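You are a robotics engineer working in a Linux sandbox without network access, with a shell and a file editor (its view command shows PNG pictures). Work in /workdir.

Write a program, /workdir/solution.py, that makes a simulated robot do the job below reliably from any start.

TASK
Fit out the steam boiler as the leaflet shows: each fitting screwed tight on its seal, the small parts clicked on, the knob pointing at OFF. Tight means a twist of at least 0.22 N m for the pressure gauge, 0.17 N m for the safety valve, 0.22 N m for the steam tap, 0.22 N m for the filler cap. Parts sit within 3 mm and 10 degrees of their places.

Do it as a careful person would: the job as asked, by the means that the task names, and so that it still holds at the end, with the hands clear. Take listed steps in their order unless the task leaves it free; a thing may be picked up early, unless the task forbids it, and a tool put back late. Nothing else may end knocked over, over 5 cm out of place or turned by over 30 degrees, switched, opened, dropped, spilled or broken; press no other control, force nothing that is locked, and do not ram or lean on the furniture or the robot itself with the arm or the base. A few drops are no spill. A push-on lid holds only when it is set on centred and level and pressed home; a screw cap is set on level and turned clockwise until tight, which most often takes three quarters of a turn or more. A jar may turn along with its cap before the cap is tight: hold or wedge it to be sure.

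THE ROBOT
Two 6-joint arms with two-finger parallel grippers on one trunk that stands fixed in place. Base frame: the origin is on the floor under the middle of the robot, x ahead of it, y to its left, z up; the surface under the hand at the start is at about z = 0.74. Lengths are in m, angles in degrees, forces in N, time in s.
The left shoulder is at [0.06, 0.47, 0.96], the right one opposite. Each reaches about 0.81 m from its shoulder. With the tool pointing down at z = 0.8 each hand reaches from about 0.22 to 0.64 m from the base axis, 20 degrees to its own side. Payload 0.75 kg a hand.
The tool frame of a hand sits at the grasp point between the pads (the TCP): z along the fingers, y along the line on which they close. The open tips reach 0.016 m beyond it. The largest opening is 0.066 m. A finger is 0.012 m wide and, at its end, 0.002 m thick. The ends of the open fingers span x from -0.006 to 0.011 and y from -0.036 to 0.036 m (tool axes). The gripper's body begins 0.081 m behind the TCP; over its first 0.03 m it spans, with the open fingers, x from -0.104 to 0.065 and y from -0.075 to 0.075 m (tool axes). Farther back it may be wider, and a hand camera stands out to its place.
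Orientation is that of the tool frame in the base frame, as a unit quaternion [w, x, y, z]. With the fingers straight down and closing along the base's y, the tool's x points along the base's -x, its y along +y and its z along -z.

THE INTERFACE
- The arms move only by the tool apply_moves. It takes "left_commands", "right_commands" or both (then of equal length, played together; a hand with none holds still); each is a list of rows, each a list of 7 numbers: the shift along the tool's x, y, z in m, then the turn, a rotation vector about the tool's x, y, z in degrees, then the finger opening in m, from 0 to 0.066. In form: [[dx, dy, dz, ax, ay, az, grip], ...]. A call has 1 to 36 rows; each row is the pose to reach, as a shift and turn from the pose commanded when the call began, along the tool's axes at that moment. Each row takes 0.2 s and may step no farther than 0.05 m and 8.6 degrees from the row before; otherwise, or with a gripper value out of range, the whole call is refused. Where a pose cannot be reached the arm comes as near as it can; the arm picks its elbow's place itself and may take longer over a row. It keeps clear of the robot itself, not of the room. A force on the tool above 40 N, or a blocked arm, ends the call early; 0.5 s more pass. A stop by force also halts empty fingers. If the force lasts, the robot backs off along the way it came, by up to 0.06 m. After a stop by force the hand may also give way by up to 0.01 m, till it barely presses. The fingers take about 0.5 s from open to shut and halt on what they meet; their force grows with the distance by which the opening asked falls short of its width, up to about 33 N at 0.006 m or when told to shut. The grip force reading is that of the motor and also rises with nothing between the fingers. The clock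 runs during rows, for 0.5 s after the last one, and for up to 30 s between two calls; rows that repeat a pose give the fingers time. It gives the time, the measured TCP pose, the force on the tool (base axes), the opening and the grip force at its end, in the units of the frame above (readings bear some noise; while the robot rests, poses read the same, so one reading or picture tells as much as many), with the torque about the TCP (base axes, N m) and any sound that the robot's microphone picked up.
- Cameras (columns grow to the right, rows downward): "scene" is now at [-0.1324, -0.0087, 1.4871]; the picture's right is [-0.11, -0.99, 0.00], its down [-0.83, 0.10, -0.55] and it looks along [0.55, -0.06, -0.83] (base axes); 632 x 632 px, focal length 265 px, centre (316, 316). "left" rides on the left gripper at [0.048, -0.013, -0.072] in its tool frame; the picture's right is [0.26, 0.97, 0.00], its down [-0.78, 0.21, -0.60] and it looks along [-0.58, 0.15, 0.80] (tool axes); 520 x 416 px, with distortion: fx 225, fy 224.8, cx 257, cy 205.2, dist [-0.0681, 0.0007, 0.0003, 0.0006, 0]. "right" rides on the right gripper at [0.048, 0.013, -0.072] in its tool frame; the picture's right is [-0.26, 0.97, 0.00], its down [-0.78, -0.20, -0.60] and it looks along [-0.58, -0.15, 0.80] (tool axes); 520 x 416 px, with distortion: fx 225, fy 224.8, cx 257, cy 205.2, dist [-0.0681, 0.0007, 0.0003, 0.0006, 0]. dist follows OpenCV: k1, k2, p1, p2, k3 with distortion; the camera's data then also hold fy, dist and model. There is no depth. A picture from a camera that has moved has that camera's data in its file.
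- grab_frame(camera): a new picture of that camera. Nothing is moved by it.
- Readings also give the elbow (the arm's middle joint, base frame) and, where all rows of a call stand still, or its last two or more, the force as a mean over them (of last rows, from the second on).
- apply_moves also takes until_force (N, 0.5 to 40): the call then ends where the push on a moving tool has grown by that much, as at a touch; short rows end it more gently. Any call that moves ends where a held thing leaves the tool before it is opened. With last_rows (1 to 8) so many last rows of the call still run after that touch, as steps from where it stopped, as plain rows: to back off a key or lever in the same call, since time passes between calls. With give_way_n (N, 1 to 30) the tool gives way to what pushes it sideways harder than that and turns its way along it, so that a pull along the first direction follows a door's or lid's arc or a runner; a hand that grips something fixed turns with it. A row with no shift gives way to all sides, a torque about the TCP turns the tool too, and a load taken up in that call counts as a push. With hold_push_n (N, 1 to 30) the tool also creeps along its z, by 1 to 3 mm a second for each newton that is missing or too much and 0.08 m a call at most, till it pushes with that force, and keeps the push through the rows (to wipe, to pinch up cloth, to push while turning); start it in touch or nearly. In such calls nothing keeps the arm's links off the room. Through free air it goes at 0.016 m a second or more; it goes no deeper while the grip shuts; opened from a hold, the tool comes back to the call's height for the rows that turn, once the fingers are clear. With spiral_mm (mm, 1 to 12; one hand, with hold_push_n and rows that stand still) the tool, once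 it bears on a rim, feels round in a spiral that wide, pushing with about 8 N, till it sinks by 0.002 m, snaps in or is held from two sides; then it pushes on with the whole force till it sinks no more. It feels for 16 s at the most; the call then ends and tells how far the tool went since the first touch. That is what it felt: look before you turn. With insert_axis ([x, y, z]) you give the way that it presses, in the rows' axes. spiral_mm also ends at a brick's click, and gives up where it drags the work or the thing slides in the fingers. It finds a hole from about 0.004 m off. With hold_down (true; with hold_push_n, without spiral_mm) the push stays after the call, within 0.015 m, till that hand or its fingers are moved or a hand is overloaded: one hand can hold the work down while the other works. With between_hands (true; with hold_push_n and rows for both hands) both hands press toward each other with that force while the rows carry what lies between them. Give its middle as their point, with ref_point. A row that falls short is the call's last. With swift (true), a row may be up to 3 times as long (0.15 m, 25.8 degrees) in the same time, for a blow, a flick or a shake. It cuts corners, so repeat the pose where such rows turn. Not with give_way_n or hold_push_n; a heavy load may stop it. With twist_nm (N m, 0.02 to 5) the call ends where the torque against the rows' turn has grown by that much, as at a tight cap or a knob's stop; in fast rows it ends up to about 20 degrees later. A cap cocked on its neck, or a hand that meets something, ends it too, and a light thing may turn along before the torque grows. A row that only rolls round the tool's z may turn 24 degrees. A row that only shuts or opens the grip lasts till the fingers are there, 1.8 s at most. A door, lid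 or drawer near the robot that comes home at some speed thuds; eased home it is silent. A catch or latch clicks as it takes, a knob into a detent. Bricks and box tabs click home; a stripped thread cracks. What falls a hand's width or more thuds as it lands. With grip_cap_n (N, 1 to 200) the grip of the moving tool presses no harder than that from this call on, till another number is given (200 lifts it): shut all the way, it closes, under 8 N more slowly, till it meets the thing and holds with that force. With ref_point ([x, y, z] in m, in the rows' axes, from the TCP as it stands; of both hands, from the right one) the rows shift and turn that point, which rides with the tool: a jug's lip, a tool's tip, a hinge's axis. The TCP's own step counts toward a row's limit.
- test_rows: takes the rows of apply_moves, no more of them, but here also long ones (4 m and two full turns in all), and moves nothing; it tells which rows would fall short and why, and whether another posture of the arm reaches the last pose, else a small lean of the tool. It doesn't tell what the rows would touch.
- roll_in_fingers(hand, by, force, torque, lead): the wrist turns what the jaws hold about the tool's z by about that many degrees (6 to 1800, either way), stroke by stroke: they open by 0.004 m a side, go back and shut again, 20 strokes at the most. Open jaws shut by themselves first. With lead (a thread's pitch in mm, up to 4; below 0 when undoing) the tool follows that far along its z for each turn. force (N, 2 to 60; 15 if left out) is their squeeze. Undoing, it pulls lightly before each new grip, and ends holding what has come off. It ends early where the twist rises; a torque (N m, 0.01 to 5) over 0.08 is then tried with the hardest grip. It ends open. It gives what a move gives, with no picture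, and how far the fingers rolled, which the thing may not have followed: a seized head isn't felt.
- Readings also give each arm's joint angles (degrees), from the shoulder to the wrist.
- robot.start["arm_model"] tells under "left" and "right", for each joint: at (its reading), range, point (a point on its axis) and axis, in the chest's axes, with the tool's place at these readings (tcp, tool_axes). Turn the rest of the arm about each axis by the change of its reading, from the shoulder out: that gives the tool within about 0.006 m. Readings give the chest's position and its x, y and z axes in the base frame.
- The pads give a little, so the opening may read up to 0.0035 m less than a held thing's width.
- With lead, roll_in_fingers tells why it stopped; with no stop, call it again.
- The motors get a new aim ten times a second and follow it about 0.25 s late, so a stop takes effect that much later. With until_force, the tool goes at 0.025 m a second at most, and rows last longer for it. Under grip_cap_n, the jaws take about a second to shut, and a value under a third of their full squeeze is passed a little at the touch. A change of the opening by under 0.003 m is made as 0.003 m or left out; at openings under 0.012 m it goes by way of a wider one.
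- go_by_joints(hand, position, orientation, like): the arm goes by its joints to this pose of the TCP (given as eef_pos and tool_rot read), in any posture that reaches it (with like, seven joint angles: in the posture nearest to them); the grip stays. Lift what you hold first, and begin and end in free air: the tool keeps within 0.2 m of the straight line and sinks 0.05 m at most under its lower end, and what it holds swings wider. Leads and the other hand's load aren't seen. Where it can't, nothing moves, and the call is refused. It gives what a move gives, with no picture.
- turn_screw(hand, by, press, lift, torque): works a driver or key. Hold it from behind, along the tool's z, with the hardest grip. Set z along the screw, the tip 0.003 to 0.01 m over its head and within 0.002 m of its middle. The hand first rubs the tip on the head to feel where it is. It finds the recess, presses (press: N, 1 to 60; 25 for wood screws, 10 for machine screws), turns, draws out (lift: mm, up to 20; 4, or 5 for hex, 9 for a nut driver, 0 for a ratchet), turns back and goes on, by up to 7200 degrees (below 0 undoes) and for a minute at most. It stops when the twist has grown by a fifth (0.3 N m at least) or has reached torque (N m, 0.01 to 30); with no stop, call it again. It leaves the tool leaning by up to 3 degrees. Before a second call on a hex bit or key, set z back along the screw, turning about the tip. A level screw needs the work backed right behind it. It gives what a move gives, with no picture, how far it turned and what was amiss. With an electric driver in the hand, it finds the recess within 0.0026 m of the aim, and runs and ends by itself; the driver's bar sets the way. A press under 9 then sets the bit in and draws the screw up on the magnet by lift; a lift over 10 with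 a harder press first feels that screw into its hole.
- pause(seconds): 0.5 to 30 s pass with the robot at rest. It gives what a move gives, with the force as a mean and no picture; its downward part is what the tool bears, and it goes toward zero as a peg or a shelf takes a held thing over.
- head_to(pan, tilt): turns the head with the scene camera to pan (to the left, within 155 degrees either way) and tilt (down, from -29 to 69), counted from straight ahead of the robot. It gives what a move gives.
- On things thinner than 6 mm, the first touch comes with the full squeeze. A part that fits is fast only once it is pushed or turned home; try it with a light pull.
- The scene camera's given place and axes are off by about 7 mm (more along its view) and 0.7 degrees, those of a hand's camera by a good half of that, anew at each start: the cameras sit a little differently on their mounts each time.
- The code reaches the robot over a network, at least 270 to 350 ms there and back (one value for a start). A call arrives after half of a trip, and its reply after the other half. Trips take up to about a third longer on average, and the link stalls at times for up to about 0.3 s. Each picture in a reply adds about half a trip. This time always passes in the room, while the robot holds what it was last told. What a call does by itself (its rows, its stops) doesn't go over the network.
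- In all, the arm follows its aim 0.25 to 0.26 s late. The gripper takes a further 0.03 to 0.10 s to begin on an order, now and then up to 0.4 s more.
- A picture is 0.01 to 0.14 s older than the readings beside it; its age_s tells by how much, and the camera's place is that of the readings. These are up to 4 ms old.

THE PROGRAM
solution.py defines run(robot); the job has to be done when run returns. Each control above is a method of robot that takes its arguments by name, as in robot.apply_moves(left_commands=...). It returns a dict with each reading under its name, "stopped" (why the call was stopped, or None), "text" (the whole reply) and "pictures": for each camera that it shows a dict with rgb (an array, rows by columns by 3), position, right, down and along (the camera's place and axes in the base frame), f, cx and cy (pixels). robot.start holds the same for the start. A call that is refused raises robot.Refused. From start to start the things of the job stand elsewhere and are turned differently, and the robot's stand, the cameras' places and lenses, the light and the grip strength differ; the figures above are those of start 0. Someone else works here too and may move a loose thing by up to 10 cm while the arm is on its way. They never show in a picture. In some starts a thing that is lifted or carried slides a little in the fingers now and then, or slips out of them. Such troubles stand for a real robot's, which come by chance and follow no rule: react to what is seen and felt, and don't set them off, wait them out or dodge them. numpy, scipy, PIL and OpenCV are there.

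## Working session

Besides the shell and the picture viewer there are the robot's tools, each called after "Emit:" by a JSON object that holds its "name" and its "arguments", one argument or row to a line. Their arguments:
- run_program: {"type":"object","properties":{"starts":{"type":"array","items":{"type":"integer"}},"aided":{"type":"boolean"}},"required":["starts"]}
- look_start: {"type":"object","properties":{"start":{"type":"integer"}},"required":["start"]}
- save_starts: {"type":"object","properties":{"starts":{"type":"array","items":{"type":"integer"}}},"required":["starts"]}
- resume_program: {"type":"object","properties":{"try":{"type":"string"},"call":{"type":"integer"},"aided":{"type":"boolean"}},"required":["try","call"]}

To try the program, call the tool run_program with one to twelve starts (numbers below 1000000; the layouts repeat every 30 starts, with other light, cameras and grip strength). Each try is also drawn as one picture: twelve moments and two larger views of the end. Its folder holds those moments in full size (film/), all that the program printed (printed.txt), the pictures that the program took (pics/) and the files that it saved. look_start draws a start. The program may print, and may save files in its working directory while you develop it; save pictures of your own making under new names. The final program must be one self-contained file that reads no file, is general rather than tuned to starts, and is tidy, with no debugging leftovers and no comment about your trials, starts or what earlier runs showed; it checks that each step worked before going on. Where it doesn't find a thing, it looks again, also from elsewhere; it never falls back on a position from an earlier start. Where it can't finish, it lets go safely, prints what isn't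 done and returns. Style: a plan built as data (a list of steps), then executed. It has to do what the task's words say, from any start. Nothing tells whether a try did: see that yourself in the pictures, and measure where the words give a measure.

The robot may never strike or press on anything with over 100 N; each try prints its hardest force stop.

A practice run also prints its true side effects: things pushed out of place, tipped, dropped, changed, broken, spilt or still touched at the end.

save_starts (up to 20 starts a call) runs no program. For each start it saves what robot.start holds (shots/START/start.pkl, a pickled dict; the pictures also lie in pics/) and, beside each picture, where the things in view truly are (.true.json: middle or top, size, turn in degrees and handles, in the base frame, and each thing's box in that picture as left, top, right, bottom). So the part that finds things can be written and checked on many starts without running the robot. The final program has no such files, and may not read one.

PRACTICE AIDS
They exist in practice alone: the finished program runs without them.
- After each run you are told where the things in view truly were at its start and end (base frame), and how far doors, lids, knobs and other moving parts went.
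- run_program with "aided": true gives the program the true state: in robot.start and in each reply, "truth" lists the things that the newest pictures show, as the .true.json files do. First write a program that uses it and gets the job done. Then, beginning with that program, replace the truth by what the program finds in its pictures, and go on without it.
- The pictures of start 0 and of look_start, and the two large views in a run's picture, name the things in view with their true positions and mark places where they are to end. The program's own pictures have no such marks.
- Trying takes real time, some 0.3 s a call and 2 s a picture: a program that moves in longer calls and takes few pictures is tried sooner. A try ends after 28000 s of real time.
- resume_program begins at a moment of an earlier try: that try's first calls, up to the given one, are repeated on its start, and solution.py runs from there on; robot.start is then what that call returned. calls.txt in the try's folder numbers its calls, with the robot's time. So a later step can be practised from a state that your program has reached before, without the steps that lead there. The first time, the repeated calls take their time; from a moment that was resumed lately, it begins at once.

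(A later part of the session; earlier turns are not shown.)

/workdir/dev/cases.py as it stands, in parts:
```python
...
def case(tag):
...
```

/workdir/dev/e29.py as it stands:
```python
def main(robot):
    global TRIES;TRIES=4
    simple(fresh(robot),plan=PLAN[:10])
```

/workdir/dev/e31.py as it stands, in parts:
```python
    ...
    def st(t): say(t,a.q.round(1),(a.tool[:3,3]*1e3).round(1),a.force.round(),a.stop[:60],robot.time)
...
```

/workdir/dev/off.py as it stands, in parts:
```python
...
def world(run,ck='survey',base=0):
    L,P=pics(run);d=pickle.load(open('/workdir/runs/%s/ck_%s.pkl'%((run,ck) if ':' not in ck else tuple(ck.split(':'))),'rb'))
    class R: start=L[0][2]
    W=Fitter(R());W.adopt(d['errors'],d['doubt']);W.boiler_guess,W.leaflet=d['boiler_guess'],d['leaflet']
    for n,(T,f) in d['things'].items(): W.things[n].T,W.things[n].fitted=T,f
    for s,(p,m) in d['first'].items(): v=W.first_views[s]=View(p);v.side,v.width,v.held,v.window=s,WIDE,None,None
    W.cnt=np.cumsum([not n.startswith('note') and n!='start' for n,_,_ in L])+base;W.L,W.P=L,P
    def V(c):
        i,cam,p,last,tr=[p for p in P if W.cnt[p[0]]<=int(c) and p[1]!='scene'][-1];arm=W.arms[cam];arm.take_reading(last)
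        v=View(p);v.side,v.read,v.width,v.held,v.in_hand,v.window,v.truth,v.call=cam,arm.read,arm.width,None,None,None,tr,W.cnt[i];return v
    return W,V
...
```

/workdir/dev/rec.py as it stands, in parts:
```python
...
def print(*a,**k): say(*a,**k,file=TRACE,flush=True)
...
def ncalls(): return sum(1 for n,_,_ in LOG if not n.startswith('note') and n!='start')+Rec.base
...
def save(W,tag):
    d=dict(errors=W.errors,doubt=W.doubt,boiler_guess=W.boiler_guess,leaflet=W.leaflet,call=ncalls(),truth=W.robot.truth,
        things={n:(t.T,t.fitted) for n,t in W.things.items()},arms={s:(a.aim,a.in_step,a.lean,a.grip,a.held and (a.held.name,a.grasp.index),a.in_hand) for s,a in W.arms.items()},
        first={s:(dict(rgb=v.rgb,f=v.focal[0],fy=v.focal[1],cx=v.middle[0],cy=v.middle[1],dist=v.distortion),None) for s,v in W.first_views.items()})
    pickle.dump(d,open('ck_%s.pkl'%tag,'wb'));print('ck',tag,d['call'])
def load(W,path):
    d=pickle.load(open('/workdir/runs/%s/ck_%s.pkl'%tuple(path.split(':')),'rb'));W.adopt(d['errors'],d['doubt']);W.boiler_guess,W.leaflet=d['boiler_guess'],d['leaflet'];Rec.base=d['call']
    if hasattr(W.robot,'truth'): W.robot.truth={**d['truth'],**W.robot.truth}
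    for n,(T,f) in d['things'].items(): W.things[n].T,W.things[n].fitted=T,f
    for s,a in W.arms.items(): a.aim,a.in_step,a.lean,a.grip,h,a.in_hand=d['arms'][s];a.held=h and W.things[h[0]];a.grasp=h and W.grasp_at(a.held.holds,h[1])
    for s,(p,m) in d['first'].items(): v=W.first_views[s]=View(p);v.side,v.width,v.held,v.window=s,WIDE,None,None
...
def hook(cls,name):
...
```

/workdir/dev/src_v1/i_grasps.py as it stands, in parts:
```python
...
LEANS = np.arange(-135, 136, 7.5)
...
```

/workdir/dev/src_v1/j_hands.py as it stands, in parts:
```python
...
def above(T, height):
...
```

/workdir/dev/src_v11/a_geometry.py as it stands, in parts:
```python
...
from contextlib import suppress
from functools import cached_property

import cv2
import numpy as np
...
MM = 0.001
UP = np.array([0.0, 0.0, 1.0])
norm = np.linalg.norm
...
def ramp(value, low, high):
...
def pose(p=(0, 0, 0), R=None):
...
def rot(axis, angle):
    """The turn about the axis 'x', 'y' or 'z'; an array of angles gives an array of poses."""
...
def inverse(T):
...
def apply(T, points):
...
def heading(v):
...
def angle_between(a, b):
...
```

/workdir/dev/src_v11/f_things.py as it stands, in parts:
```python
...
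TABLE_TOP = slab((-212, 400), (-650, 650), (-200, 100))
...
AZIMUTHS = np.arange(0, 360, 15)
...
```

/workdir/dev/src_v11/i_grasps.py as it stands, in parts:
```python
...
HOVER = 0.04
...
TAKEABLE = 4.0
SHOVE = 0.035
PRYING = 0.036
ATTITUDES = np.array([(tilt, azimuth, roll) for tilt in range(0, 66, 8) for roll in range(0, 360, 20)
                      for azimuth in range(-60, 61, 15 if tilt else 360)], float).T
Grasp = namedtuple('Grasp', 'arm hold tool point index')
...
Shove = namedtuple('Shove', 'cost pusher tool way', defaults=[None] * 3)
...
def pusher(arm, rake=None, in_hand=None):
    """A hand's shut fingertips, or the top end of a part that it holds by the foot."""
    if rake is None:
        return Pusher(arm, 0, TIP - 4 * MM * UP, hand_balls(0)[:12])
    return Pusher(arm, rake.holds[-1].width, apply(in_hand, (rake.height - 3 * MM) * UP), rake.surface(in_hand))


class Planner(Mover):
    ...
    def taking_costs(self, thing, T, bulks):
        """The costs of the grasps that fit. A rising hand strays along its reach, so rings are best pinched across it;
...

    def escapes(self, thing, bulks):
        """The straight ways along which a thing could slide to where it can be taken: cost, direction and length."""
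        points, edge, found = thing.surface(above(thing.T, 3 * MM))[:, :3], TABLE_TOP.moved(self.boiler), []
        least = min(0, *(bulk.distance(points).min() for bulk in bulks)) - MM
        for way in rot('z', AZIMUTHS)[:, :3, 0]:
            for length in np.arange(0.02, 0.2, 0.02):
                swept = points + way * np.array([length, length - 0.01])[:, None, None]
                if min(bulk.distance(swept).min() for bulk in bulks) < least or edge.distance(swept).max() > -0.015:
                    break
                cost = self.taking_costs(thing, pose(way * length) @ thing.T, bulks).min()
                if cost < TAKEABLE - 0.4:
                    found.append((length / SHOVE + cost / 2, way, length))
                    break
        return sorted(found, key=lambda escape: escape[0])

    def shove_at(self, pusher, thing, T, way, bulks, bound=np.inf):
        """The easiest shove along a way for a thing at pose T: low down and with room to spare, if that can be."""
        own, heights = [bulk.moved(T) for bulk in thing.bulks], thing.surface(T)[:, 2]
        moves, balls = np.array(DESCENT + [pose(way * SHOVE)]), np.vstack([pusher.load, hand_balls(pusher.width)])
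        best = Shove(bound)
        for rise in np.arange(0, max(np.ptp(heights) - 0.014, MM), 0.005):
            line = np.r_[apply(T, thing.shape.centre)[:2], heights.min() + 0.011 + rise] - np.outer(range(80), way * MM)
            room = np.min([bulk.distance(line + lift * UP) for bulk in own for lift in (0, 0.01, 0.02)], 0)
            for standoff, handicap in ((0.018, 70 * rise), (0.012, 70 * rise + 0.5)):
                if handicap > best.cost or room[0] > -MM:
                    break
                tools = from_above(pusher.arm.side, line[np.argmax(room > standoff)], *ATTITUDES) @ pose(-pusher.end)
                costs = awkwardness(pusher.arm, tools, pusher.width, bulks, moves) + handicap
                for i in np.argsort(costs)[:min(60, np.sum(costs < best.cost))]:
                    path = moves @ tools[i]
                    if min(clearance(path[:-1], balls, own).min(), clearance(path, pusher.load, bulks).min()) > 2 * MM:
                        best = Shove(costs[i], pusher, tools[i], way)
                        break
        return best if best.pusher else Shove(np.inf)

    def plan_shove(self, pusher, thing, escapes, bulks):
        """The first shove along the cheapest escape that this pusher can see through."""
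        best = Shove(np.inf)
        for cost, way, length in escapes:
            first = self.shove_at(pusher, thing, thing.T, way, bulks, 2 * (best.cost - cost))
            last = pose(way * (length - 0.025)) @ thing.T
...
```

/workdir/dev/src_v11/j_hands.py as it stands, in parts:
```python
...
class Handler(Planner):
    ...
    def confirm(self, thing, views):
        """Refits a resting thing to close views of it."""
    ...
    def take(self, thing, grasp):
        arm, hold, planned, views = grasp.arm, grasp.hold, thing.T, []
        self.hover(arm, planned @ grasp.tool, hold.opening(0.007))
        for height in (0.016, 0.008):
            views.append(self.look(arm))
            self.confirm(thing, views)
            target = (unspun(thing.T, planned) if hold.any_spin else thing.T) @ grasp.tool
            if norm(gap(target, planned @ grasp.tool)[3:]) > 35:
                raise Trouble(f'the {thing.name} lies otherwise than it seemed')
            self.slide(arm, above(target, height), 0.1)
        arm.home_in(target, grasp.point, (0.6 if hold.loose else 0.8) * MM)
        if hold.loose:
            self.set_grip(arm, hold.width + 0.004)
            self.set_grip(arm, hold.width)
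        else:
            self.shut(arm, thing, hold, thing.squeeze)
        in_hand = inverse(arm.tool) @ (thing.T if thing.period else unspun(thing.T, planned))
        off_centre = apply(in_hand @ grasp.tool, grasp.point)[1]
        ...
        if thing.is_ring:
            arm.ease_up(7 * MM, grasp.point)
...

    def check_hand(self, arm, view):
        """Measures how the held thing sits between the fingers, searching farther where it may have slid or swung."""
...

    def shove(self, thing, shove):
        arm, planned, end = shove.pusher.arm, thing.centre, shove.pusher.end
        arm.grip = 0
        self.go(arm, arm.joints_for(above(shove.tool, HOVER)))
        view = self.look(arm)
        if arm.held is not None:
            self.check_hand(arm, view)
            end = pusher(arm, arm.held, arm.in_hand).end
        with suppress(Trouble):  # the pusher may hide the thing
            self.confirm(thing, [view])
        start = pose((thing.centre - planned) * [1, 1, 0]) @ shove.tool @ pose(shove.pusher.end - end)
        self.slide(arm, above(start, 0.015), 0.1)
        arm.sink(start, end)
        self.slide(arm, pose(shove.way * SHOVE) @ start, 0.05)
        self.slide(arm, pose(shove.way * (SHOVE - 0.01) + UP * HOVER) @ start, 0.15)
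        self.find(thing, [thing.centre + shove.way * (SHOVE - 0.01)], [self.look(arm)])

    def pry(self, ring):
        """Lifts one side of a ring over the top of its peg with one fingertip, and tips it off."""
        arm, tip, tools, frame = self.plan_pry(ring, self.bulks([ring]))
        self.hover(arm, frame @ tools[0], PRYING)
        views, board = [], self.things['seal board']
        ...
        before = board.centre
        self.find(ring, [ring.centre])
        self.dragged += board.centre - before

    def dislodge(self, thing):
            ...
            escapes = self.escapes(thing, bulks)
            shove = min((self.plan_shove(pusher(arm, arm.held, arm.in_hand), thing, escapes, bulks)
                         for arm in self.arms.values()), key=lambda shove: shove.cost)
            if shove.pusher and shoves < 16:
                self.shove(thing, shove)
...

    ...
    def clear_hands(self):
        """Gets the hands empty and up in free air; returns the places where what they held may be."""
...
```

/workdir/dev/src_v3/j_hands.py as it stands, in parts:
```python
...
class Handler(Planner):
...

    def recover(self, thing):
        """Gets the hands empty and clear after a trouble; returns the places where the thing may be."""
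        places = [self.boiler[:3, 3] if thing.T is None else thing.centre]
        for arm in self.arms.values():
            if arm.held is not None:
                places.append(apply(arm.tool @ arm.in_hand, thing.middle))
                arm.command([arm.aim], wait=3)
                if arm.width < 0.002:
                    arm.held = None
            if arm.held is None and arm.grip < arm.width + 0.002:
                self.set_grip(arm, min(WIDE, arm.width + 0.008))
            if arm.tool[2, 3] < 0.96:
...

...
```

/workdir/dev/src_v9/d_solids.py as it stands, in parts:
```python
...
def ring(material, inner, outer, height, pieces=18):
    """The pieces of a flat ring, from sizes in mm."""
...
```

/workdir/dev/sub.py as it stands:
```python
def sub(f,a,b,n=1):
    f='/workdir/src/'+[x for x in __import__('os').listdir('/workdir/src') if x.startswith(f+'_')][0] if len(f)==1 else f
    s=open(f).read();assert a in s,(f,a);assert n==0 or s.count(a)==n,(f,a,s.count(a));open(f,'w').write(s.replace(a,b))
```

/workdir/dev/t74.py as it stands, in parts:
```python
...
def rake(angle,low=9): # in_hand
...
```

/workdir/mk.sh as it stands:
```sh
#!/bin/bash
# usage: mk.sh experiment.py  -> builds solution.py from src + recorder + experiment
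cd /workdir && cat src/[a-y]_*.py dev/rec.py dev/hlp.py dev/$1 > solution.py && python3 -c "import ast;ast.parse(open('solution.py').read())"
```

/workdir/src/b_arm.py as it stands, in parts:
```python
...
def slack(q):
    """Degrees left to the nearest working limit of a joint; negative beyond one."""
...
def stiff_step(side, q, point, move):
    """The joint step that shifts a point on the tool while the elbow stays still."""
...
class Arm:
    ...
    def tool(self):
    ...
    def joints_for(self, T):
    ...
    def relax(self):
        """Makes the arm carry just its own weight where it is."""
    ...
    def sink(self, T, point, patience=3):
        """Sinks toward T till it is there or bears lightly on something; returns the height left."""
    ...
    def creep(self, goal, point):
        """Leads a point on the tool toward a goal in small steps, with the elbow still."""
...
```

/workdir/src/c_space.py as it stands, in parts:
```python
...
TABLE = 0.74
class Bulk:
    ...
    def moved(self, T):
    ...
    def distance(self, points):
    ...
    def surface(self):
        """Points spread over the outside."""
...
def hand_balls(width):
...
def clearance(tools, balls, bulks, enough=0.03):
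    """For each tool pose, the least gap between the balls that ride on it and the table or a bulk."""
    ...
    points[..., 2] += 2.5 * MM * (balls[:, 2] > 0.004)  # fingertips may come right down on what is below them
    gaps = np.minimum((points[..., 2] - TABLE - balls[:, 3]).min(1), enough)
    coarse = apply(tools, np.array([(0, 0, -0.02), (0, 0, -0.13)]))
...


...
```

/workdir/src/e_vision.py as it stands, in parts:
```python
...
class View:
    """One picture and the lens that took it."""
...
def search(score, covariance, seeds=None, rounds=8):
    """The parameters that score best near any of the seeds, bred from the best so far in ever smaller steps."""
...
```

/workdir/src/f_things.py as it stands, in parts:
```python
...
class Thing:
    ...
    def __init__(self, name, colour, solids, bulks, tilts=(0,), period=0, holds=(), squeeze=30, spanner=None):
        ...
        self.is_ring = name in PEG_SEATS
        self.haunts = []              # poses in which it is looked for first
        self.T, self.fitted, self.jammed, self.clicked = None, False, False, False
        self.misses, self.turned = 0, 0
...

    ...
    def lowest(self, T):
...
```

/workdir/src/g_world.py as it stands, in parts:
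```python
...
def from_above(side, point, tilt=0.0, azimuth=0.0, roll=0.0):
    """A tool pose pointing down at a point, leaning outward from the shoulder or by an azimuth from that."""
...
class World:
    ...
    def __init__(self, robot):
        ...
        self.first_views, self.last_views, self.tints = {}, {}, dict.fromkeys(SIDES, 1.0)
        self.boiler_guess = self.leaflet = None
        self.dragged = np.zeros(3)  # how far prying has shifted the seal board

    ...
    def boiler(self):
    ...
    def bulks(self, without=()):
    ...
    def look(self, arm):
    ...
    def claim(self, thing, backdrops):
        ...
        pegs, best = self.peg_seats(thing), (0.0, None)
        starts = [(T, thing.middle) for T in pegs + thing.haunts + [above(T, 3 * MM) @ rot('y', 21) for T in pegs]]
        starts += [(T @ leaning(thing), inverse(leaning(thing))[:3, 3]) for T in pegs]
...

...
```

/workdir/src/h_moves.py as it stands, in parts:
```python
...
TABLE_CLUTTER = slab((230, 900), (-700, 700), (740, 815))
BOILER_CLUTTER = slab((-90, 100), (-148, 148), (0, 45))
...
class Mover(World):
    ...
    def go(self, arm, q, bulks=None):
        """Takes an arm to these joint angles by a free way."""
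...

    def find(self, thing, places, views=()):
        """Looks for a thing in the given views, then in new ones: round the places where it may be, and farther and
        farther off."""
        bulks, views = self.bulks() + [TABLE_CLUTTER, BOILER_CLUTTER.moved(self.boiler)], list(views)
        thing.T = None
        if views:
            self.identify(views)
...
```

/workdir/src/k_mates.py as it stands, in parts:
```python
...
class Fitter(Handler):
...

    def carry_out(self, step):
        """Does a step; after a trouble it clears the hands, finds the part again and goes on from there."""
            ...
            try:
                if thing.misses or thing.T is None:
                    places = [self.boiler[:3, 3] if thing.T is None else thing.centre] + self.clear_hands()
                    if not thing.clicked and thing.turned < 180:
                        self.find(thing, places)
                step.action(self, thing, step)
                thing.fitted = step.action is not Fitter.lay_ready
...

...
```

```bash
cd /workdir/dev; python3 - <<'E'
from sub import sub
s=open('../src/i_grasps.py').read()
a=s.index('    def escapes(self')
s=s[:a]+'''    def escapes(self, thing, bulks):
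        """The straight ways along which a thing could slide to where it can be taken: cost, direction and length.
        Those that lead close by something cost more."""
        points, edge, found = thing.surface(above(thing.T, 3 * MM))[:, :3], TABLE_TOP.moved(self.boiler), []
        least = min(0, *(bulk.distance(points).min() for bulk in bulks)) - MM
        for way in rot('z', AZIMUTHS)[:, :3, 0]:
            cost = 0
            for length in np.arange(0.02, 0.2, 0.02):
                swept = points + way * np.array([length, length - 0.01])[:, None, None]
                room = min(bulk.distance(swept).min() for bulk in bulks)
                if room < least or edge.distance(swept).max() > -0.015:
                    break
                cost += 0.5 + 0.4 * ramp(room, 0.025, 0)
                taking = self.taking_costs(thing, pose(way * length) @ thing.T, bulks).min()
                if taking < TAKEABLE - 0.4:
                    found.append((cost + taking / 2, way, length))
                    break
        return sorted(found, key=lambda escape: escape[0])

    def shove_at(self, pusher, thing, T, way, bulks):
        """The easiest shove along a way for a thing at pose T: low down and with room to spare, if that can be.
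        It is sought over the hand's attitude, and the pusher's height and its distance from the thing."""
        arm, own, foot = pusher.arm, [bulk.moved(T) for bulk in thing.bulks], apply(T, thing.shape.centre)
        foot[2] = thing.lowest(T)
        behind, height = np.mgrid[:60, :70].reshape(2, -1, 1) * MM
        inside = np.min([bulk.distance(foot - behind * way + height * UP) for bulk in own], 0) < 0
        flank = behind[inside].max(initial=0)
        highest = height[inside & (behind[:, 0] > flank - 1.5 * MM)].max(initial=LOW_SHOVE + 3 * MM) - 3 * MM
        balls = np.vstack([pusher.load, hand_balls(pusher.width)])

        def judged(x):
            gap_, rise = np.clip(x[:, 3:], (0.01, LOW_SHOVE), (0.025, highest)).T
            tools = from_above(arm.side, foot - np.outer(flank + gap_, way) + np.outer(rise, UP), *x.T[:3]) @ pose(-pusher.end)
            room = (slack(arm.joints_for(tools)) + 1) * 2 * MM
            for move, obstacles, less in ((0 * UP, bulks, MM), (way * SHOVE * 0.7, bulks, 0), (0 * UP, own, 4 * MM),
                                          (0.015 * UP, own, 4 * MM)):
                open_ = room > -0.012
                room[open_] = np.minimum(room[open_], clearance(pose(move) @ tools[open_], balls, obstacles, 0.012) - less)
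            cost = (x[:, 0] / 70) ** 2 + 70 * (rise - LOW_SHOVE) + 30 * gap_ + 2 * ramp(room, 8 * MM, 0) ** 2
            return cost + np.maximum(-room, 0) / MM, room, tools

        seeds = np.c_[ATTITUDES, np.full(len(ATTITUDES), 0.013), np.resize([LOW_SHOVE, highest, highest], len(ATTITUDES))]
        costs, room, _ = judged(seeds)
        if room.max() > -0.009:
            x, _ = search(lambda x: -judged(x)[0], np.diag([5, 8, 12, 0.003, 0.005]) ** 2, seeds[np.argsort(costs)[:12]], 5)
            (cost,), (room,), (tool,) = judged(x[None])
            if room > -3 * MM:
                return Shove(cost, pusher, tool, way)
        return Shove(np.inf)

    def plan_shove(self, pushers, thing, escapes, bulks):
        """The first shove along the cheapest escape that one of these pushers can see through."""
        best = Shove(np.inf)
        for (cost, way, length), pusher_ in product(escapes, pushers):
            if cost + 0.5 < best.cost:
                first = last = self.shove_at(pusher_, thing, thing.T, way, bulks)
                if cost + first.cost / 2 < best.cost and length > 0.05:
                    last = self.shove_at(pusher_, thing, pose(way * (length - 0.025)) @ thing.T, way, bulks)
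                best = min(best, first._replace(cost=cost + max(first.cost, last.cost) / 2), key=lambda shove: shove.cost)
        return best

    def rake_costs(self, rake, thing, escapes, bulks):
        """For each grasp on the rake, the cost of shoving the thing clear with it; the straighter it is held the better."""
        hold, costs = rake.holds[-1], np.full((2, len(rake.holds), len(LEANS), len(AZIMUTHS)), np.inf, np.float32)
        for (i, arm), (lean, next_lean) in product(enumerate(self.arms.values()), ((0, 1), (-1, -2))):
            cost = self.plan_shove([pusher(arm, rake, inverse(hold.tools[lean, 0]))], thing, escapes, bulks).cost
            costs[i, -1, lean], costs[i, -1, next_lean] = cost, cost + 0.4
        return costs - min(costs.min(), 99)
'''
open('../src/i_grasps.py','w').write(s)
sub('i','''ATTITUDES = np.array([(tilt, azimuth, roll) for tilt in range(0, 66, 8) for roll in range(0, 360, 20)
                      for azimuth in range(-60, 61, 15 if tilt else 360)], float).T''','''ATTITUDES = np.random.default_rng(0).uniform((0, -55, 0), (68, 55, 360), (600, 3))''')
sub('i',"SHOVE = 0.035\n","SHOVE, LOW_SHOVE = 0.035, 0.009\n")
sub('i',"rake.surface(in_hand))","rake.surface(in_hand)[24::2])")
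sub('a',"from functools import cached_property\n","from functools import cached_property\nfrom itertools import product\n")
sub('c',"gaps = np.minimum((points[..., 2] - TABLE - balls[:, 3]).min(1), enough)","gaps = (points[..., 2] - TABLE - balls[:, 3]).min(1, initial=enough)")
s=open('../src/j_hands.py').read()
a,b=s.index('    def shove(self'),s.index('    def pry(self')
s=s[:a]+'''    def shove(self, thing, shove):
        arm, planned, end = shove.pusher.arm, thing.centre, shove.pusher.end
        q, start = arm.joints_for(shove.tool), apply(shove.tool, end)
        lift = UP * max(HOVER, thing.surface(thing.T)[:, 2].max() + 0.02 - start[2])
        arm.grip = 0
        self.go(arm, q + stiff_step(arm.side, q, end, lift))
        arm.relax()
        view = self.look(arm)
        if arm.held is not None:
            self.check_hand(arm, view)
            end = pusher(arm, arm.held, arm.in_hand).end
        with suppress(Trouble):  # the pusher may hide the thing
            self.confirm(thing, [view])
        start += (thing.centre - planned) * [1, 1, 0]
        arm.creep(start + lift - 0.01 * UP, end)
        arm.sink(pose(start - apply(arm.tool, end)) @ arm.tool, end)
        for length, height in ((SHOVE, 0), (SHOVE - 0.008, 0), (SHOVE - 0.008, 1)):
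            arm.creep(start + shove.way * length + lift * height, end)
        self.find(thing, [thing.centre + shove.way * (SHOVE - 0.01)], [self.look(arm)])

'''+s[b:]
open('../src/j_hands.py','w').write(s)
sub('j','''            shove = min((self.plan_shove(pusher(arm, arm.held, arm.in_hand), thing, escapes, bulks)
                         for arm in self.arms.values()), key=lambda shove: shove.cost)
''','''            shove = self.plan_shove([pusher(arm, arm.held, arm.in_hand) for arm in self.arms.values()], thing, escapes, bulks)
''')
E
cat > t99.py <<'E'
from cases import *
C={60:'red lens',62:'steam tap',64:'pressure gauge',72:'strainer',76:'steam tap',78:'pressure gauge',84:'steam tap',61:'steam tap',70:'pressure gauge',71:'steam tap',74:'green lens'}
def d(sh): return '%.1f'%sh.cost if not sh.pusher else '%.1f %s way %.0f h%.0f lean %.0f room %.1f'%(sh.cost,sh.pusher.arm.side[0],heading(sh.way),(apply(sh.tool,sh.pusher.end)[2]-TABLE)*1e3,angle_between(sh.tool[:3,2],-UP),1e3*clearance(sh.tool,hand_balls(sh.pusher.width),B)[0])
for s in sys.argv[1:]:
    W=case('086_start'+s);th=W.things[C[int(s)]];rake=W.things['safety valve'];B=W.bulks([th,rake]);t=time.time();E=W.escapes(th,B)
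    print(s,th.name,'%.0fs'%(time.time()-t),[(round(heading(w)),round(l*100),round(float(c),1)) for c,w,l in E]);t=time.time()
    print('  tips',d(W.plan_shove([pusher(a) for a in W.arms.values()],th,E,B)),'%.0fs'%(time.time()-t));t=time.time()
    print('  rake',' | '.join(d(W.plan_shove([pusher(a,rake,inverse(rake.holds[-1].tools[l,0]))],th,E,B)) for a in W.arms.values() for l in(0,-1)),'%.0fs'%(time.time()-t),flush=True)
E
python3 t99.py 60 62 64 61 70 > /tmp/a.txt 2>&1 & python3 t99.py 72 76 78 84 71 74 > /tmp/b.txt 2>&1; wait; cat /tmp/a.txt /tmp/b.txt
```

```text
60 red lens 1s [(90, 8, 2.7), (45, 8, 3.1), (30, 8, 3.2), (75, 8, 3.2), (60, 8, 3.3), (105, 10, 3.4), (-60, 14, 4.8), (-90, 14, 4.8), (-75, 16, 5.3)]
  tips inf 0s
  rake 3.3 l way 90 h14 lean 35 room 7.8 | 3.6 l way 90 h14 lean 41 room 5.6 | 5.7 r way 30 h14 lean 36 room 2.4 | inf 4s
62 steam tap 1s [(-90, 12, 4.3), (-105, 16, 5.0), (-75, 14, 5.5)]
  tips inf 0s
  rake inf | inf | 7.2 r way -90 h16 lean 43 room -1.3 | inf 1s
64 pressure gauge 1s [(45, 14, 5.9), (60, 16, 6.1), (90, 16, 7.1)]
  tips inf 0s
  rake 8.0 l way 60 h42 lean 35 room 5.8 | 8.1 l way 60 h42 lean 35 room 4.5 | inf | inf 4s
61 steam tap 1s [(-75, 4, 2.3), (-60, 4, 2.4), (-90, 4, 2.4), (-45, 4, 2.5), (-30, 4, 2.7), (-105, 6, 3.1)]
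  tips inf 1s
  rake inf | inf | 3.3 r way -60 h9 lean 40 room 3.0 | 3.5 r way -60 h9 lean 39 room 2.9 3s
70 pressure gauge 1s [(60, 6, 3.0), (-60, 8, 3.1), (-75, 8, 3.3), (75, 10, 3.6), (-90, 10, 4.0), (90, 12, 4.2)]
  tips inf 2s
  rake 4.2 l way -60 h24 lean 24 room 7.9 | 4.3 l way -60 h9 lean 23 room 10.4 | 4.1 r way 60 h14 lean 35 room 12.3 | 4.1 r way 60 h15 lean 33 room 11.7 7s
72 strainer 1s [(60, 4, 2.5), (45, 4, 2.7), (90, 8, 2.7), (75, 8, 3.0), (105, 8, 3.5), (-45, 12, 4.2), (-60, 14, 4.5), (-90, 14, 5.1), (-75, 18, 6.2)]
  tips inf 3s
  rake 3.7 l way 60 h21 lean 35 room 3.8 | 3.6 l way 60 h16 lean 34 room 5.2 | 3.2 r way 60 h13 lean 32 room 6.6 | 3.1 r way 60 h14 lean 24 room 9.6 3s
76 steam tap 1s []
  tips inf 0s
  rake inf | inf | inf | inf 0s
78 pressure gauge 1s [(-60, 6, 2.4), (-45, 4, 2.6), (-30, 4, 2.7), (-75, 6, 3.0), (-90, 6, 3.0), (-15, 6, 3.3), (-105, 8, 3.4), (0, 6, 3.5)]
  tips 5.6 r way -75 h42 lean 24 room 0.7 2s
  rake inf | inf | 3.6 r way -60 h28 lean 27 room 13.1 | 3.7 r way -60 h30 lean 32 room 8.6 4s
84 steam tap 1s [(90, 8, 3.1), (75, 8, 3.5), (105, 12, 4.2), (-105, 18, 7.3)]
  tips inf 1s
  rake 3.8 l way 90 h10 lean 38 room 5.9 | 4.0 l way 90 h18 lean 32 room 6.3 | inf | inf 3s
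71 steam tap 1s [(-30, 4, 2.3), (-45, 4, 2.4), (-60, 6, 2.4), (0, 6, 2.5), (-15, 6, 2.6), (-75, 6, 2.6), (15, 6, 2.9), (-90, 6, 2.9), (-105, 8, 3.3), (30, 8, 3.9)]
  tips 3.8 r way -30 h8 lean 14 room 0.3 2s
  rake inf | inf | 3.0 r way -60 h11 lean 25 room 7.3 | 3.0 r way -60 h11 lean 27 room 6.7 4s
74 green lens 1s [(15, 4, 1.4), (0, 4, 1.4), (105, 2, 1.5), (-15, 4, 1.5), (90, 2, 1.6), (165, 2, 1.6), (30, 4, 1.6), (120, 2, 1.7), (45, 2, 1.7), (-165, 2, 1.7), (180, 2, 1.7), (75, 2, 1.7), (150, 2, 1.8), (60, 2, 1.9), (-30, 4, 2.0), (135, 2, 2.0), (-45, 6, 2.4), (-60, 12, 4.9)]
  tips 2.0 l way 0 h14 lean 4 room 6.3 1s
  rake 1.9 l way 15 h14 lean 20 room 7.2 | 1.9 l way 15 h14 lean 6 room 7.7 | inf | inf 1s
```

```bash
cd /workdir/dev; python3 - <<'E'
from sub import sub
sub('k','''                if thing.misses or thing.T is None:
                    places = [self.boiler[:3, 3] if thing.T is None else thing.centre] + self.clear_hands()
                    if not thing.clicked and thing.turned < 180:
                        self.find(thing, places)
''','''                if thing.misses or thing.T is None:
                    self.recover(thing)
''')
sub('k','''    def carry_out(self, step):''','''    def recover(self, thing):
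        """Clears the hands, and finds a part again, and any other that was being handled."""
        places, other = self.clear_hands(), self.last_taken
        if other not in (None, thing) and not other.fitted:
            with suppress(Hopeless):
                self.find(other, places)
        self.last_taken = None
        if not thing.clicked and thing.turned < 180:
            self.find(thing, places)

    def carry_out(self, step):''')
sub('j',"        arm, hold, planned, views = grasp.arm, grasp.hold, thing.T, []\n","        arm, hold, planned, views, self.last_taken = grasp.arm, grasp.hold, thing.T, [], thing\n")
sub('g',"self.boiler_guess = self.leaflet = None","self.boiler_guess = self.leaflet = self.last_taken = None")
sub('h','''    def find(self, thing, places, views=()):
        """Looks for a thing in the given views, then in new ones: round the places where it may be, and farther and
        farther off."""
        bulks, views = self.bulks() + [TABLE_CLUTTER, BOILER_CLUTTER.moved(self.boiler)], list(views)
        thing.T = None
''','''    def find(self, thing, places=(), views=()):
        """Looks for a thing in the given views, then in new ones: round where it was and the other places where it
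        may be, and farther and farther off."""
        bulks, views = self.bulks() + [TABLE_CLUTTER, BOILER_CLUTTER.moved(self.boiler)], list(views)
        places = [self.boiler[:3, 3] if thing.T is None else thing.centre, *places]
        thing.expected, thing.T = [] if thing.T is None else [thing.T], None
''')
sub('g',"for T in pegs + thing.haunts + [above","for T in pegs + thing.haunts + thing.expected + [above")
sub('f',"        self.haunts = []              # poses in which it is looked for first\n","        self.haunts, self.expected = [], []  # the poses in which it is looked for first: on its site, and where it was\n")
sub('j','''        self.find(thing, [thing.centre + shove.way * (SHOVE - 0.01)], [self.look(arm)])''','''        thing.T = pose(shove.way * (SHOVE - 0.01)) @ thing.T
        self.find(thing, views=[self.look(arm)])''')
sub('j',"self.find(ring, [ring.centre])","self.find(ring)")
s=open('rec.py').read()
s=s.replace("d=dict(errors=W.errors,","d=dict(tints=W.tints,errors=W.errors,").replace("dict(rgb=v.rgb,","dict(rgb=v.raw,").replace("Rec.base=d['call']","Rec.base=d['call'];W.tints=d.get('tints',W.tints)")
s=s.replace("    for s,(p,m) in d['first'].items(): v=W.first_views[s]=View(p);","    for s,(p,m) in d['first'].items(): v=W.first_views[s]=View(p,W.tints[s]);")
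open('rec.py','w').write(s)
s=open('off.py').read()
s=s.replace("W.boiler_guess,W.leaflet=d['boiler_guess'],d['leaflet']","W.boiler_guess,W.leaflet=d['boiler_guess'],d['leaflet'];W.tints=d.get('tints',W.tints)").replace("v=View(p);v.side,v.read","v=View(p,W.tints[cam]);v.side,v.read")
open('off.py','w').write(s)
s=open('hlp.py').read()
s+='''@hook(Arm,'creep')
def _(old,arm,g,p):
    far=norm((g-apply(arm.tool,p))[:2]);c=ncalls();Z=[];st=arm.step_to
    def f(*a): st(*a);Z.append(round((apply(arm.tool,p)-g)[2]*1e3))
    arm.step_to=f
    try: old(arm,g,p)
    finally: del arm.step_to
    if far>.02: print('   creep c%d'%ncalls(),((apply(arm.tool,p)-g)*1e3).round(),Z,'F%.0f'%norm(arm.force))
'''
open('hlp.py','w').write(s)
E
cd ..; ./mk.sh e29.py
```

```text
(no output)
```

Emit:
{"name": "run_program", "arguments": {
  "starts": [60,62,64,67,72,76,78,88],
  "aided": true
}}

```text
start 60: the program ran to its end; ended at 593 s after 318 calls; force stops 1, the hardest at 40 N; side effects: none; picture: runs/089_start60/film.png
truly, at the start (base frame, m): blue seal middle [0.454, 0.379, 0.764], turned -118.0 degrees; red seal middle [0.421, 0.317, 0.764], turned -118.0 degrees; green seal middle [0.52, 0.344, 0.764], turned -118.0 degrees; black seal middle [0.488, 0.282, 0.764], turned -118.0 degrees; strainer middle [0.291, 0.23, 0.759], turned 105.0 degrees; pressure gauge middle [0.568, -0.437, 0.762], turned 49.0 degrees; safety valve middle [0.642, -0.298, 0.753], turned 118.0 degrees; steam tap middle [0.306, -0.402, 0.751], turned 27.0 degrees; filler cap middle [0.57, -0.311, 0.773], turned 96.0 degrees; red handwheel middle [0.374, -0.261, 0.748], turned -95.0 degrees; green lamp lens middle [0.317, -0.007, 0.748], turned -40.0 degrees;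 heat knob middle [0.69, -0.182, 0.75], turned -176.0 degrees; blue outlet stopper middle [0.388, -0.466, 0.75], turned -123.0 degrees; stopper stand middle [0.305, -0.205, 0.75], turned -90.0 degrees; seal board middle [0.473, 0.329, 0.754], turned -118.0 degrees; fitting board middle [0.5, -0.305, 0.75], turned -90.0 degrees
truly, at the end (base frame, m): blue seal middle [0.454, 0.379, 0.764], turned -118.0 degrees; red seal middle [0.421, 0.317, 0.764], turned -118.0 degrees; green seal middle [0.52, 0.344, 0.764], turned -118.0 degrees; black seal middle [0.488, 0.282, 0.764], turned -118.0 degrees; strainer middle [0.291, 0.23, 0.759], turned 105.0 degrees; pressure gauge middle [0.568, -0.437, 0.762], turned 49.0 degrees; safety valve middle [0.329, 0.416, 0.753], turned 179.0 degrees; steam tap middle [0.306, -0.402, 0.751], turned 27.0 degrees; filler cap middle [0.57, -0.311, 0.773], turned 96.0 degrees; red handwheel middle [0.374, -0.261, 0.748], turned -95.0 degrees; red lamp lens middle [0.378, 0.216, 0.748], turned 51.0 degrees; green lamp lens middle [0.317, -0.007, 0.748], turned -40.0 degrees; heat knob middle [0.69, -0.182, 0.75], turned -176.0 degrees; blue outlet stopper middle [0.388, -0.466, 0.75], turned -123.0 degrees; seal board middle [0.473, 0.329, 0.754], turned -118.0 degrees; stopper stand middle [0.305, -0.205, 0.75], turned -90.0 degrees
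END t592 cpu 96 c318 ready red lens +0

start 62: the program ran to its end; ended at 1027 s after 551 calls; force stops 0; side effects: none; picture: runs/089_start62/film.png
truly, at the start (base frame, m): red seal middle [0.566, 0.25, 0.764], turned -68.0 degrees; black seal middle [0.636, 0.278, 0.764], turned -68.0 degrees; strainer middle [0.333, 0.272, 0.759], turned -127.0 degrees; pressure gauge middle [0.337, -0.143, 0.762], turned 113.0 degrees; safety valve middle [0.58, -0.449, 0.763], turned -31.0 degrees; steam tap middle [0.666, -0.078, 0.751], turned -86.0 degrees; filler cap middle [0.606, -0.383, 0.773], turned -116.0 degrees; red handwheel middle [0.528, -0.553, 0.748], turned -112.0 degrees; red lamp lens middle [0.327, 0.062, 0.748], turned -59.0 degrees; green lamp lens middle [0.562, 0.145, 0.748], turned 55.0 degrees; heat knob middle [0.336, -0.434, 0.75], turned 135.0 degrees; blue outlet stopper middle [0.421, -0.275, 0.75], turned 83.0 degrees; stopper stand middle [0.355, -0.255, 0.75], turned -90.0 degrees; fitting board middle [0.577, -0.393, 0.75], turned -90.0 degrees; seal board middle [0.59, 0.298, 0.754], turned -68.0 degrees
truly, at the end (base frame, m): blue seal middle [0.54, 0.315, 0.764], turned -68.0 degrees; red seal middle [0.566, 0.25, 0.764], turned -68.0 degrees; green seal middle [0.61, 0.343, 0.764], turned -68.0 degrees; black seal middle [0.636, 0.278, 0.764], turned -68.0 degrees; strainer middle [0.333, 0.272, 0.759], turned -127.0 degrees; pressure gauge middle [0.337, -0.143, 0.762], turned 113.0 degrees; safety valve middle [0.412, -0.357, 0.752], turned 140.0 degrees; steam tap middle [0.428, -0.498, 0.751], turned 91.0 degrees; filler cap middle [0.606, -0.383, 0.773], turned -116.0 degrees; red handwheel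 middle [0.528, -0.553, 0.748], turned -112.0 degrees; red lamp lens middle [0.327, 0.062, 0.748], turned -59.0 degrees; green lamp lens middle [0.562, 0.145, 0.748], turned 55.0 degrees; heat knob middle [0.336, -0.434, 0.75], turned 135.0 degrees; blue outlet stopper middle [0.421, -0.275, 0.75], turned 83.0 degrees; stopper stand middle [0.355, -0.255, 0.75], turned -90.0 degrees; fitting board middle [0.577, -0.393, 0.75], turned -90.0 degrees
END t1027 cpu 123 c551 ready steam tap +1; ready red lens +0

start 64: the program ran to its end; ended at 1327 s after 726 calls; force stops 7, the hardest at 40 N; side effects: none; picture: runs/089_start64/film.png
truly, at the start (base frame, m): blue seal middle [0.508, 0.372, 0.764], turned -58.0 degrees; red seal middle [0.545, 0.313, 0.764], turned -58.0 degrees; green seal middle [0.571, 0.413, 0.764], turned -58.0 degrees; black seal middle [0.609, 0.353, 0.764], turned -58.0 degrees; strainer middle [0.352, 0.346, 0.759], turned 160.0 degrees; safety valve middle [0.307, -0.347, 0.753], turned 113.0 degrees; steam tap middle [0.301, -0.278, 0.751], turned -166.0 degrees; filler cap middle [0.648, -0.114, 0.763], turned 159.0 degrees; red handwheel middle [0.414, -0.27, 0.748], turned 94.0 degrees; green lamp lens middle [0.324, 0.14, 0.748], turned -124.0 degrees; heat knob middle [0.337, -0.037, 0.75], turned -26.0 degrees; blue outlet stopper middle [0.516, -0.12, 0.75], turned -1.0 degrees; stopper stand middle [0.355, -0.155, 0.75], turned -90.0 degrees; seal board middle [0.56, 0.364, 0.754], turned -58.0 degrees
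truly, at the end (base frame, m): blue seal middle [0.508, 0.372, 0.764], turned -58.0 degrees; red seal middle [0.545, 0.313, 0.764], turned -58.0 degrees; green seal middle [0.571, 0.413, 0.764], turned -58.0 degrees; black seal middle [0.609, 0.353, 0.764], turned -58.0 degrees; strainer middle [0.352, 0.346, 0.759], turned 160.0 degrees; pressure gauge middle [0.679, 0.119, 0.76], turned 106.0 degrees; safety valve middle [0.426, 0.279, 0.753], turned -177.0 degrees; steam tap middle [0.301, -0.278, 0.751], turned -166.0 degrees; filler cap middle [0.648, -0.114, 0.763], turned 159.0 degrees; red handwheel middle [0.414, -0.27, 0.748], turned 94.0 degrees; red lamp lens middle [0.341, 0.035, 0.748], turned 39.0 degrees; green lamp lens middle [0.324, 0.14, 0.748], turned -124.0 degrees; heat knob middle [0.337, -0.037, 0.75], turned -26.0 degrees; blue outlet stopper middle [0.396, -0.363, 0.75], turned 89.0 degrees; seal board middle [0.56, 0.364, 0.754], turned -58.0 degrees; stopper stand middle [0.355, -0.155, 0.75], turned -90.0 degrees
END t1327 cpu 172 c726 ready pressure gauge FAILED; ready red lens +2; ready blue stopper +0

start 67: the program ran to its end; ended at 492 s after 242 calls; force stops 1, the hardest at 40 N; side effects: none; picture: runs/089_start67/film.png
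truly, at the start (base frame, m): blue seal middle [0.441, 0.448, 0.764], turned -54.0 degrees; red seal middle [0.482, 0.391, 0.764], turned -54.0 degrees; green seal middle [0.502, 0.492, 0.764], turned -54.0 degrees; black seal middle [0.543, 0.435, 0.764], turned -54.0 degrees; strainer middle [0.309, 0.444, 0.759], turned -17.0 degrees; pressure gauge middle [0.49, -0.227, 0.772], turned 36.0 degrees; safety valve middle [0.326, 0.063, 0.753], turned -97.0 degrees; steam tap middle [0.277, -0.228, 0.751], turned 92.0 degrees; filler cap middle [0.64, -0.113, 0.763], turned -146.0 degrees; red handwheel middle [0.394, -0.296, 0.748], turned -108.0 degrees; green lamp lens middle [0.572, 0.279, 0.748], turned -122.0 degrees; heat knob middle [0.275, -0.036, 0.75], turned -177.0 degrees; blue outlet stopper middle [0.47, -0.334, 0.75], turned -109.0 degrees; stopper stand middle [0.305, -0.105, 0.75], turned -90.0 degrees; fitting board middle [0.484, -0.169, 0.75], turned -90.0 degrees; seal board middle [0.494, 0.443, 0.754], turned -54.0 degrees
truly, at the end (base frame, m): red seal middle [0.482, 0.391, 0.764], turned -54.0 degrees; green seal middle [0.502, 0.492, 0.764], turned -54.0 degrees; black seal middle [0.543, 0.435, 0.764], turned -54.0 degrees; strainer middle [0.309, 0.444, 0.759], turned -17.0 degrees; pressure gauge middle [0.49, -0.227, 0.772], turned 36.0 degrees; safety valve middle [0.36, 0.343, 0.752], turned 32.0 degrees; steam tap middle [0.277, -0.228, 0.751], turned 92.0 degrees; filler cap middle [0.64, -0.113, 0.763], turned -146.0 degrees; red handwheel middle [0.394, -0.296, 0.748], turned -108.0 degrees; red lamp lens middle [0.643, 0.108, 0.748], turned 76.0 degrees; green lamp lens middle [0.572, 0.279, 0.748], turned -122.0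 degrees; heat knob middle [0.275, -0.036, 0.75], turned -177.0 degrees; blue outlet stopper middle [0.47, -0.334, 0.75], turned -109.0 degrees; seal board middle [0.494, 0.443, 0.754], turned -54.0 degrees; fitting board middle [0.484, -0.169, 0.75], turned -90.0 degrees; stopper stand middle [0.305, -0.105, 0.75], turned -90.0 degrees
END t492 cpu 63 c242 ready safety valve +0; ready red lens +1

start 72: the program ran to its end; ended at 713 s after 350 calls; force stops 1, the hardest at 40 N; side effects: none; picture: runs/089_start72/film.png
truly, at the start (base frame, m): blue seal middle [0.474, 0.241, 0.764], turned -56.0 degrees; red seal middle [0.513, 0.183, 0.764], turned -56.0 degrees; green seal middle [0.536, 0.283, 0.764], turned -56.0 degrees; black seal middle [0.575, 0.225, 0.764], turned -56.0 degrees; pressure gauge middle [0.517, -0.556, 0.762], turned 164.0 degrees; safety valve middle [0.292, -0.462, 0.753], turned 103.0 degrees; steam tap middle [0.6, -0.208, 0.751], turned 18.0 degrees; filler cap middle [0.543, -0.359, 0.773], turned 73.0 degrees; red handwheel middle [0.595, -0.281, 0.748], turned 69.0 degrees; red lamp lens middle [0.298, -0.049, 0.748], turned 77.0 degrees; green lamp lens middle [0.361, 0.182, 0.748], turned 171.0 degrees; heat knob middle [0.631, -0.444, 0.75], turned 156.0 degrees; blue outlet stopper middle [0.277, -0.167, 0.75], turned -116.0 degrees; stopper stand middle [0.305, -0.305, 0.75], turned -90.0 degrees; fitting board middle [0.5, -0.405, 0.75], turned -90.0 degrees; seal board middle [0.527, 0.234, 0.754], turned -56.0 degrees
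truly, at the end (base frame, m): blue seal middle [0.474, 0.241, 0.764], turned -56.0 degrees; red seal middle [0.513, 0.183, 0.764], turned -56.0 degrees; green seal middle [0.536, 0.283, 0.764], turned -56.0 degrees; black seal middle [0.575, 0.225, 0.764], turned -56.0 degrees; strainer middle [0.565, 0.066, 0.759], turned -166.0 degrees; pressure gauge middle [0.517, -0.556, 0.762], turned 164.0 degrees; safety valve middle [0.336, -0.417, 0.753], turned 140.0 degrees; steam tap middle [0.6, -0.208, 0.751], turned 18.0 degrees; filler cap middle [0.543, -0.359, 0.773], turned 73.0 degrees; red handwheel middle [0.595, -0.281, 0.748], turned 69.0 degrees; red lamp lens middle [0.298, -0.049, 0.748], turned 77.0 degrees; green lamp lens middle [0.361, 0.182, 0.748], turned 171.0 degrees; heat knob middle [0.631, -0.444, 0.75], turned 156.0 degrees; blue outlet stopper middle [0.277, -0.167, 0.75], turned -116.0 degrees; stopper stand middle [0.305, -0.305, 0.75], turned -90.0 degrees; fitting board middle [0.5, -0.405, 0.75], turned -90.0 degrees
END t713 cpu 118 c350 ready strainer FAILED

start 76: the program ran to its end; ended at 655 s after 344 calls; force stops 0; side effects: none; picture: runs/089_start76/film.png
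truly, at the start (base frame, m): blue seal middle [0.472, 0.359, 0.764], turned -99.0 degrees; red seal middle [0.461, 0.289, 0.764], turned -99.0 degrees; green seal middle [0.546, 0.347, 0.764], turned -99.0 degrees; black seal middle [0.535, 0.278, 0.764], turned -99.0 degrees; strainer middle [0.361, 0.238, 0.759], turned 127.0 degrees; pressure gauge middle [0.437, -0.251, 0.762], turned -163.0 degrees; safety valve middle [0.313, -0.238, 0.753], turned 29.0 degrees; filler cap middle [0.649, -0.16, 0.773], turned 72.0 degrees; red handwheel middle [0.329, 0.016, 0.748], turned 164.0 degrees; red lamp lens middle [0.361, 0.524, 0.748], turned -179.0 degrees; green lamp lens middle [0.663, 0.428, 0.748], turned -5.0 degrees; heat knob middle [0.348, -0.323, 0.75], turned -92.0 degrees; blue outlet stopper middle [0.374, 0.117, 0.75], turned 136.0 degrees; stopper stand middle [0.355, -0.155, 0.75], turned -90.0 degrees; fitting board middle [0.594, -0.232, 0.75], turned -91.0 degrees; seal board middle [0.506, 0.318, 0.754], turned -99.0 degrees
truly, at the end (base frame, m): blue seal middle [0.472, 0.359, 0.764], turned -99.0 degrees; red seal middle [0.461, 0.289, 0.764], turned -99.0 degrees; black seal middle [0.535, 0.278, 0.764], turned -99.0 degrees; strainer middle [0.361, 0.238, 0.759], turned 127.0 degrees; pressure gauge middle [0.437, -0.251, 0.762], turned -163.0 degrees; safety valve middle [0.436, -0.366, 0.753], turned -92.0 degrees; steam tap middle [0.53, -0.39, 0.751], turned 149.0 degrees; filler cap middle [0.339, -0.048, 0.763], turned 20.0 degrees; red handwheel middle [0.329, 0.016, 0.748], turned 164.0 degrees; green lamp lens middle [0.663, 0.428, 0.748], turned -5.0 degrees; heat knob middle [0.348, -0.323, 0.75], turned -92.0 degrees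; blue outlet stopper middle [0.374, 0.117, 0.75], turned 136.0 degrees; seal board middle [0.506, 0.318, 0.754], turned -99.0 degrees; stopper stand middle [0.355, -0.155, 0.75], turned -90.0 degrees
END t655 cpu 91 c344 ready steam tap +0

start 78: the program ran to its end; ended at 534 s after 266 calls; force stops 4, the hardest at 40 N; side effects: none; picture: runs/089_start78/film.png
truly, at the start (base frame, m): blue seal middle [0.505, 0.262, 0.764], turned -88.0 degrees; red seal middle [0.508, 0.192, 0.764], turned -88.0 degrees; green seal middle [0.58, 0.265, 0.764], turned -88.0 degrees; black seal middle [0.583, 0.195, 0.764], turned -88.0 degrees; strainer middle [0.569, 0.416, 0.759], turned 15.0 degrees; pressure gauge middle [0.646, -0.15, 0.762], turned 100.0 degrees; safety valve middle [0.677, -0.371, 0.753], turned 173.0 degrees; steam tap middle [0.38, -0.545, 0.751], turned -77.0 degrees; filler cap middle [0.618, -0.483, 0.768], turned -130.0 degrees; red handwheel middle [0.35, -0.213, 0.748], turned -151.0 degrees; red lamp lens middle [0.349, 0.289, 0.748], turned -160.0 degrees; green lamp lens middle [0.591, 0.09, 0.748], turned 150.0 degrees; heat knob middle [0.34, -0.402, 0.75], turned 17.0 degrees; blue outlet stopper middle [0.552, -0.564, 0.75], turned 7.0 degrees; seal board middle [0.547, 0.229, 0.754], turned -88.0 degrees; stopper stand middle [0.355, -0.305, 0.75], turned -90.0 degrees
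truly, at the end (base frame, m): blue seal middle [0.505, 0.262, 0.764], turned -88.0 degrees; red seal middle [0.508, 0.192, 0.764], turned -88.0 degrees; green seal middle [0.58, 0.265, 0.764], turned -88.0 degrees; black seal middle [0.583, 0.195, 0.764], turned -88.0 degrees; strainer middle [0.569, 0.416, 0.759], turned 15.0 degrees; pressure gauge middle [0.699, -0.231, 0.76], turned 158.0 degrees; safety valve middle [0.383, -0.358, 0.753], turned -150.0 degrees; steam tap middle [0.38, -0.545, 0.751], turned -77.0 degrees; filler cap middle [0.618, -0.483, 0.768], turned -130.0 degrees; red handwheel middle [0.35, -0.213, 0.748], turned -151.0 degrees; red lamp lens middle [0.349, 0.289, 0.748], turned -160.0 degrees; green lamp lens middle [0.591, 0.09, 0.748], turned 150.0 degrees; heat knob middle [0.34, -0.402, 0.75], turned 17.0 degrees; blue outlet stopper middle [0.552, -0.564, 0.75], turned 7.0 degrees; stopper stand middle [0.355, -0.305, 0.75], turned -90.0 degrees; fitting board middle [0.532, -0.389, 0.75], turned -81.0 degrees
END t534 cpu 70 c266 ready pressure gauge FAILED

start 88: the program ran to its end; ended at 636 s after 202 calls; force stops 3, the hardest at 48 N; side effects: none; picture: runs/089_start88/film.png
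truly, at the start (base frame, m): red seal middle [0.513, 0.253, 0.764], turned -82.0 degrees; green seal middle [0.577, 0.333, 0.764], turned -82.0 degrees; black seal middle [0.587, 0.263, 0.764], turned -82.0 degrees; strainer middle [0.36, 0.225, 0.759], turned 65.0 degrees; pressure gauge middle [0.633, -0.106, 0.762], turned 57.0 degrees; safety valve middle [0.558, -0.308, 0.763], turned -74.0 degrees; steam tap middle [0.573, -0.203, 0.751], turned 112.0 degrees; filler cap middle [0.492, -0.235, 0.768], turned 66.0 degrees; red handwheel middle [0.336, 0.032, 0.748], turned -63.0 degrees; red lamp lens middle [0.346, 0.445, 0.748], turned 145.0 degrees; green lamp lens middle [0.418, 0.285, 0.748], turned 163.0 degrees; heat knob middle [0.428, -0.371, 0.75], turned 26.0 degrees; blue outlet stopper middle [0.443, -0.445, 0.75], turned -85.0 degrees; stopper stand middle [0.355, -0.205, 0.75], turned -90.0 degrees; fitting board middle [0.581, -0.322, 0.75], turned -91.0 degrees; seal board middle [0.547, 0.293, 0.754], turned -82.0 degrees
truly, at the end (base frame, m): blue seal middle [0.503, 0.323, 0.764], turned -82.0 degrees; red seal middle [0.513, 0.253, 0.764], turned -82.0 degrees; green seal middle [0.577, 0.333, 0.764], turned -82.0 degrees; black seal middle [0.587, 0.263, 0.764], turned -82.0 degrees; strainer middle [0.36, 0.225, 0.759], turned 65.0 degrees; safety valve middle [0.393, -0.283, 0.752], turned 1.0 degrees; steam tap middle [0.573, -0.203, 0.751], turned 112.0 degrees; filler cap middle [0.492, -0.235, 0.768], turned 66.0 degrees; red handwheel middle [0.336, 0.032, 0.748], turned -63.0 degrees; red lamp lens middle [0.346, 0.445, 0.748], turned 145.0 degrees; green lamp lens middle [0.418, 0.285, 0.748], turned 163.0 degrees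; heat knob middle [0.428, -0.371, 0.75], turned 26.0 degrees; blue outlet stopper middle [0.443, -0.445, 0.75], turned -85.0 degrees; stopper stand middle [0.355, -0.205, 0.75], turned -90.0 degrees; seal board middle [0.547, 0.293, 0.754], turned -82.0 degrees; fitting board middle [0.581, -0.322, 0.75], turned -91.0 degrees
END t636 cpu 206 c202 ready pressure gauge FAILED
```

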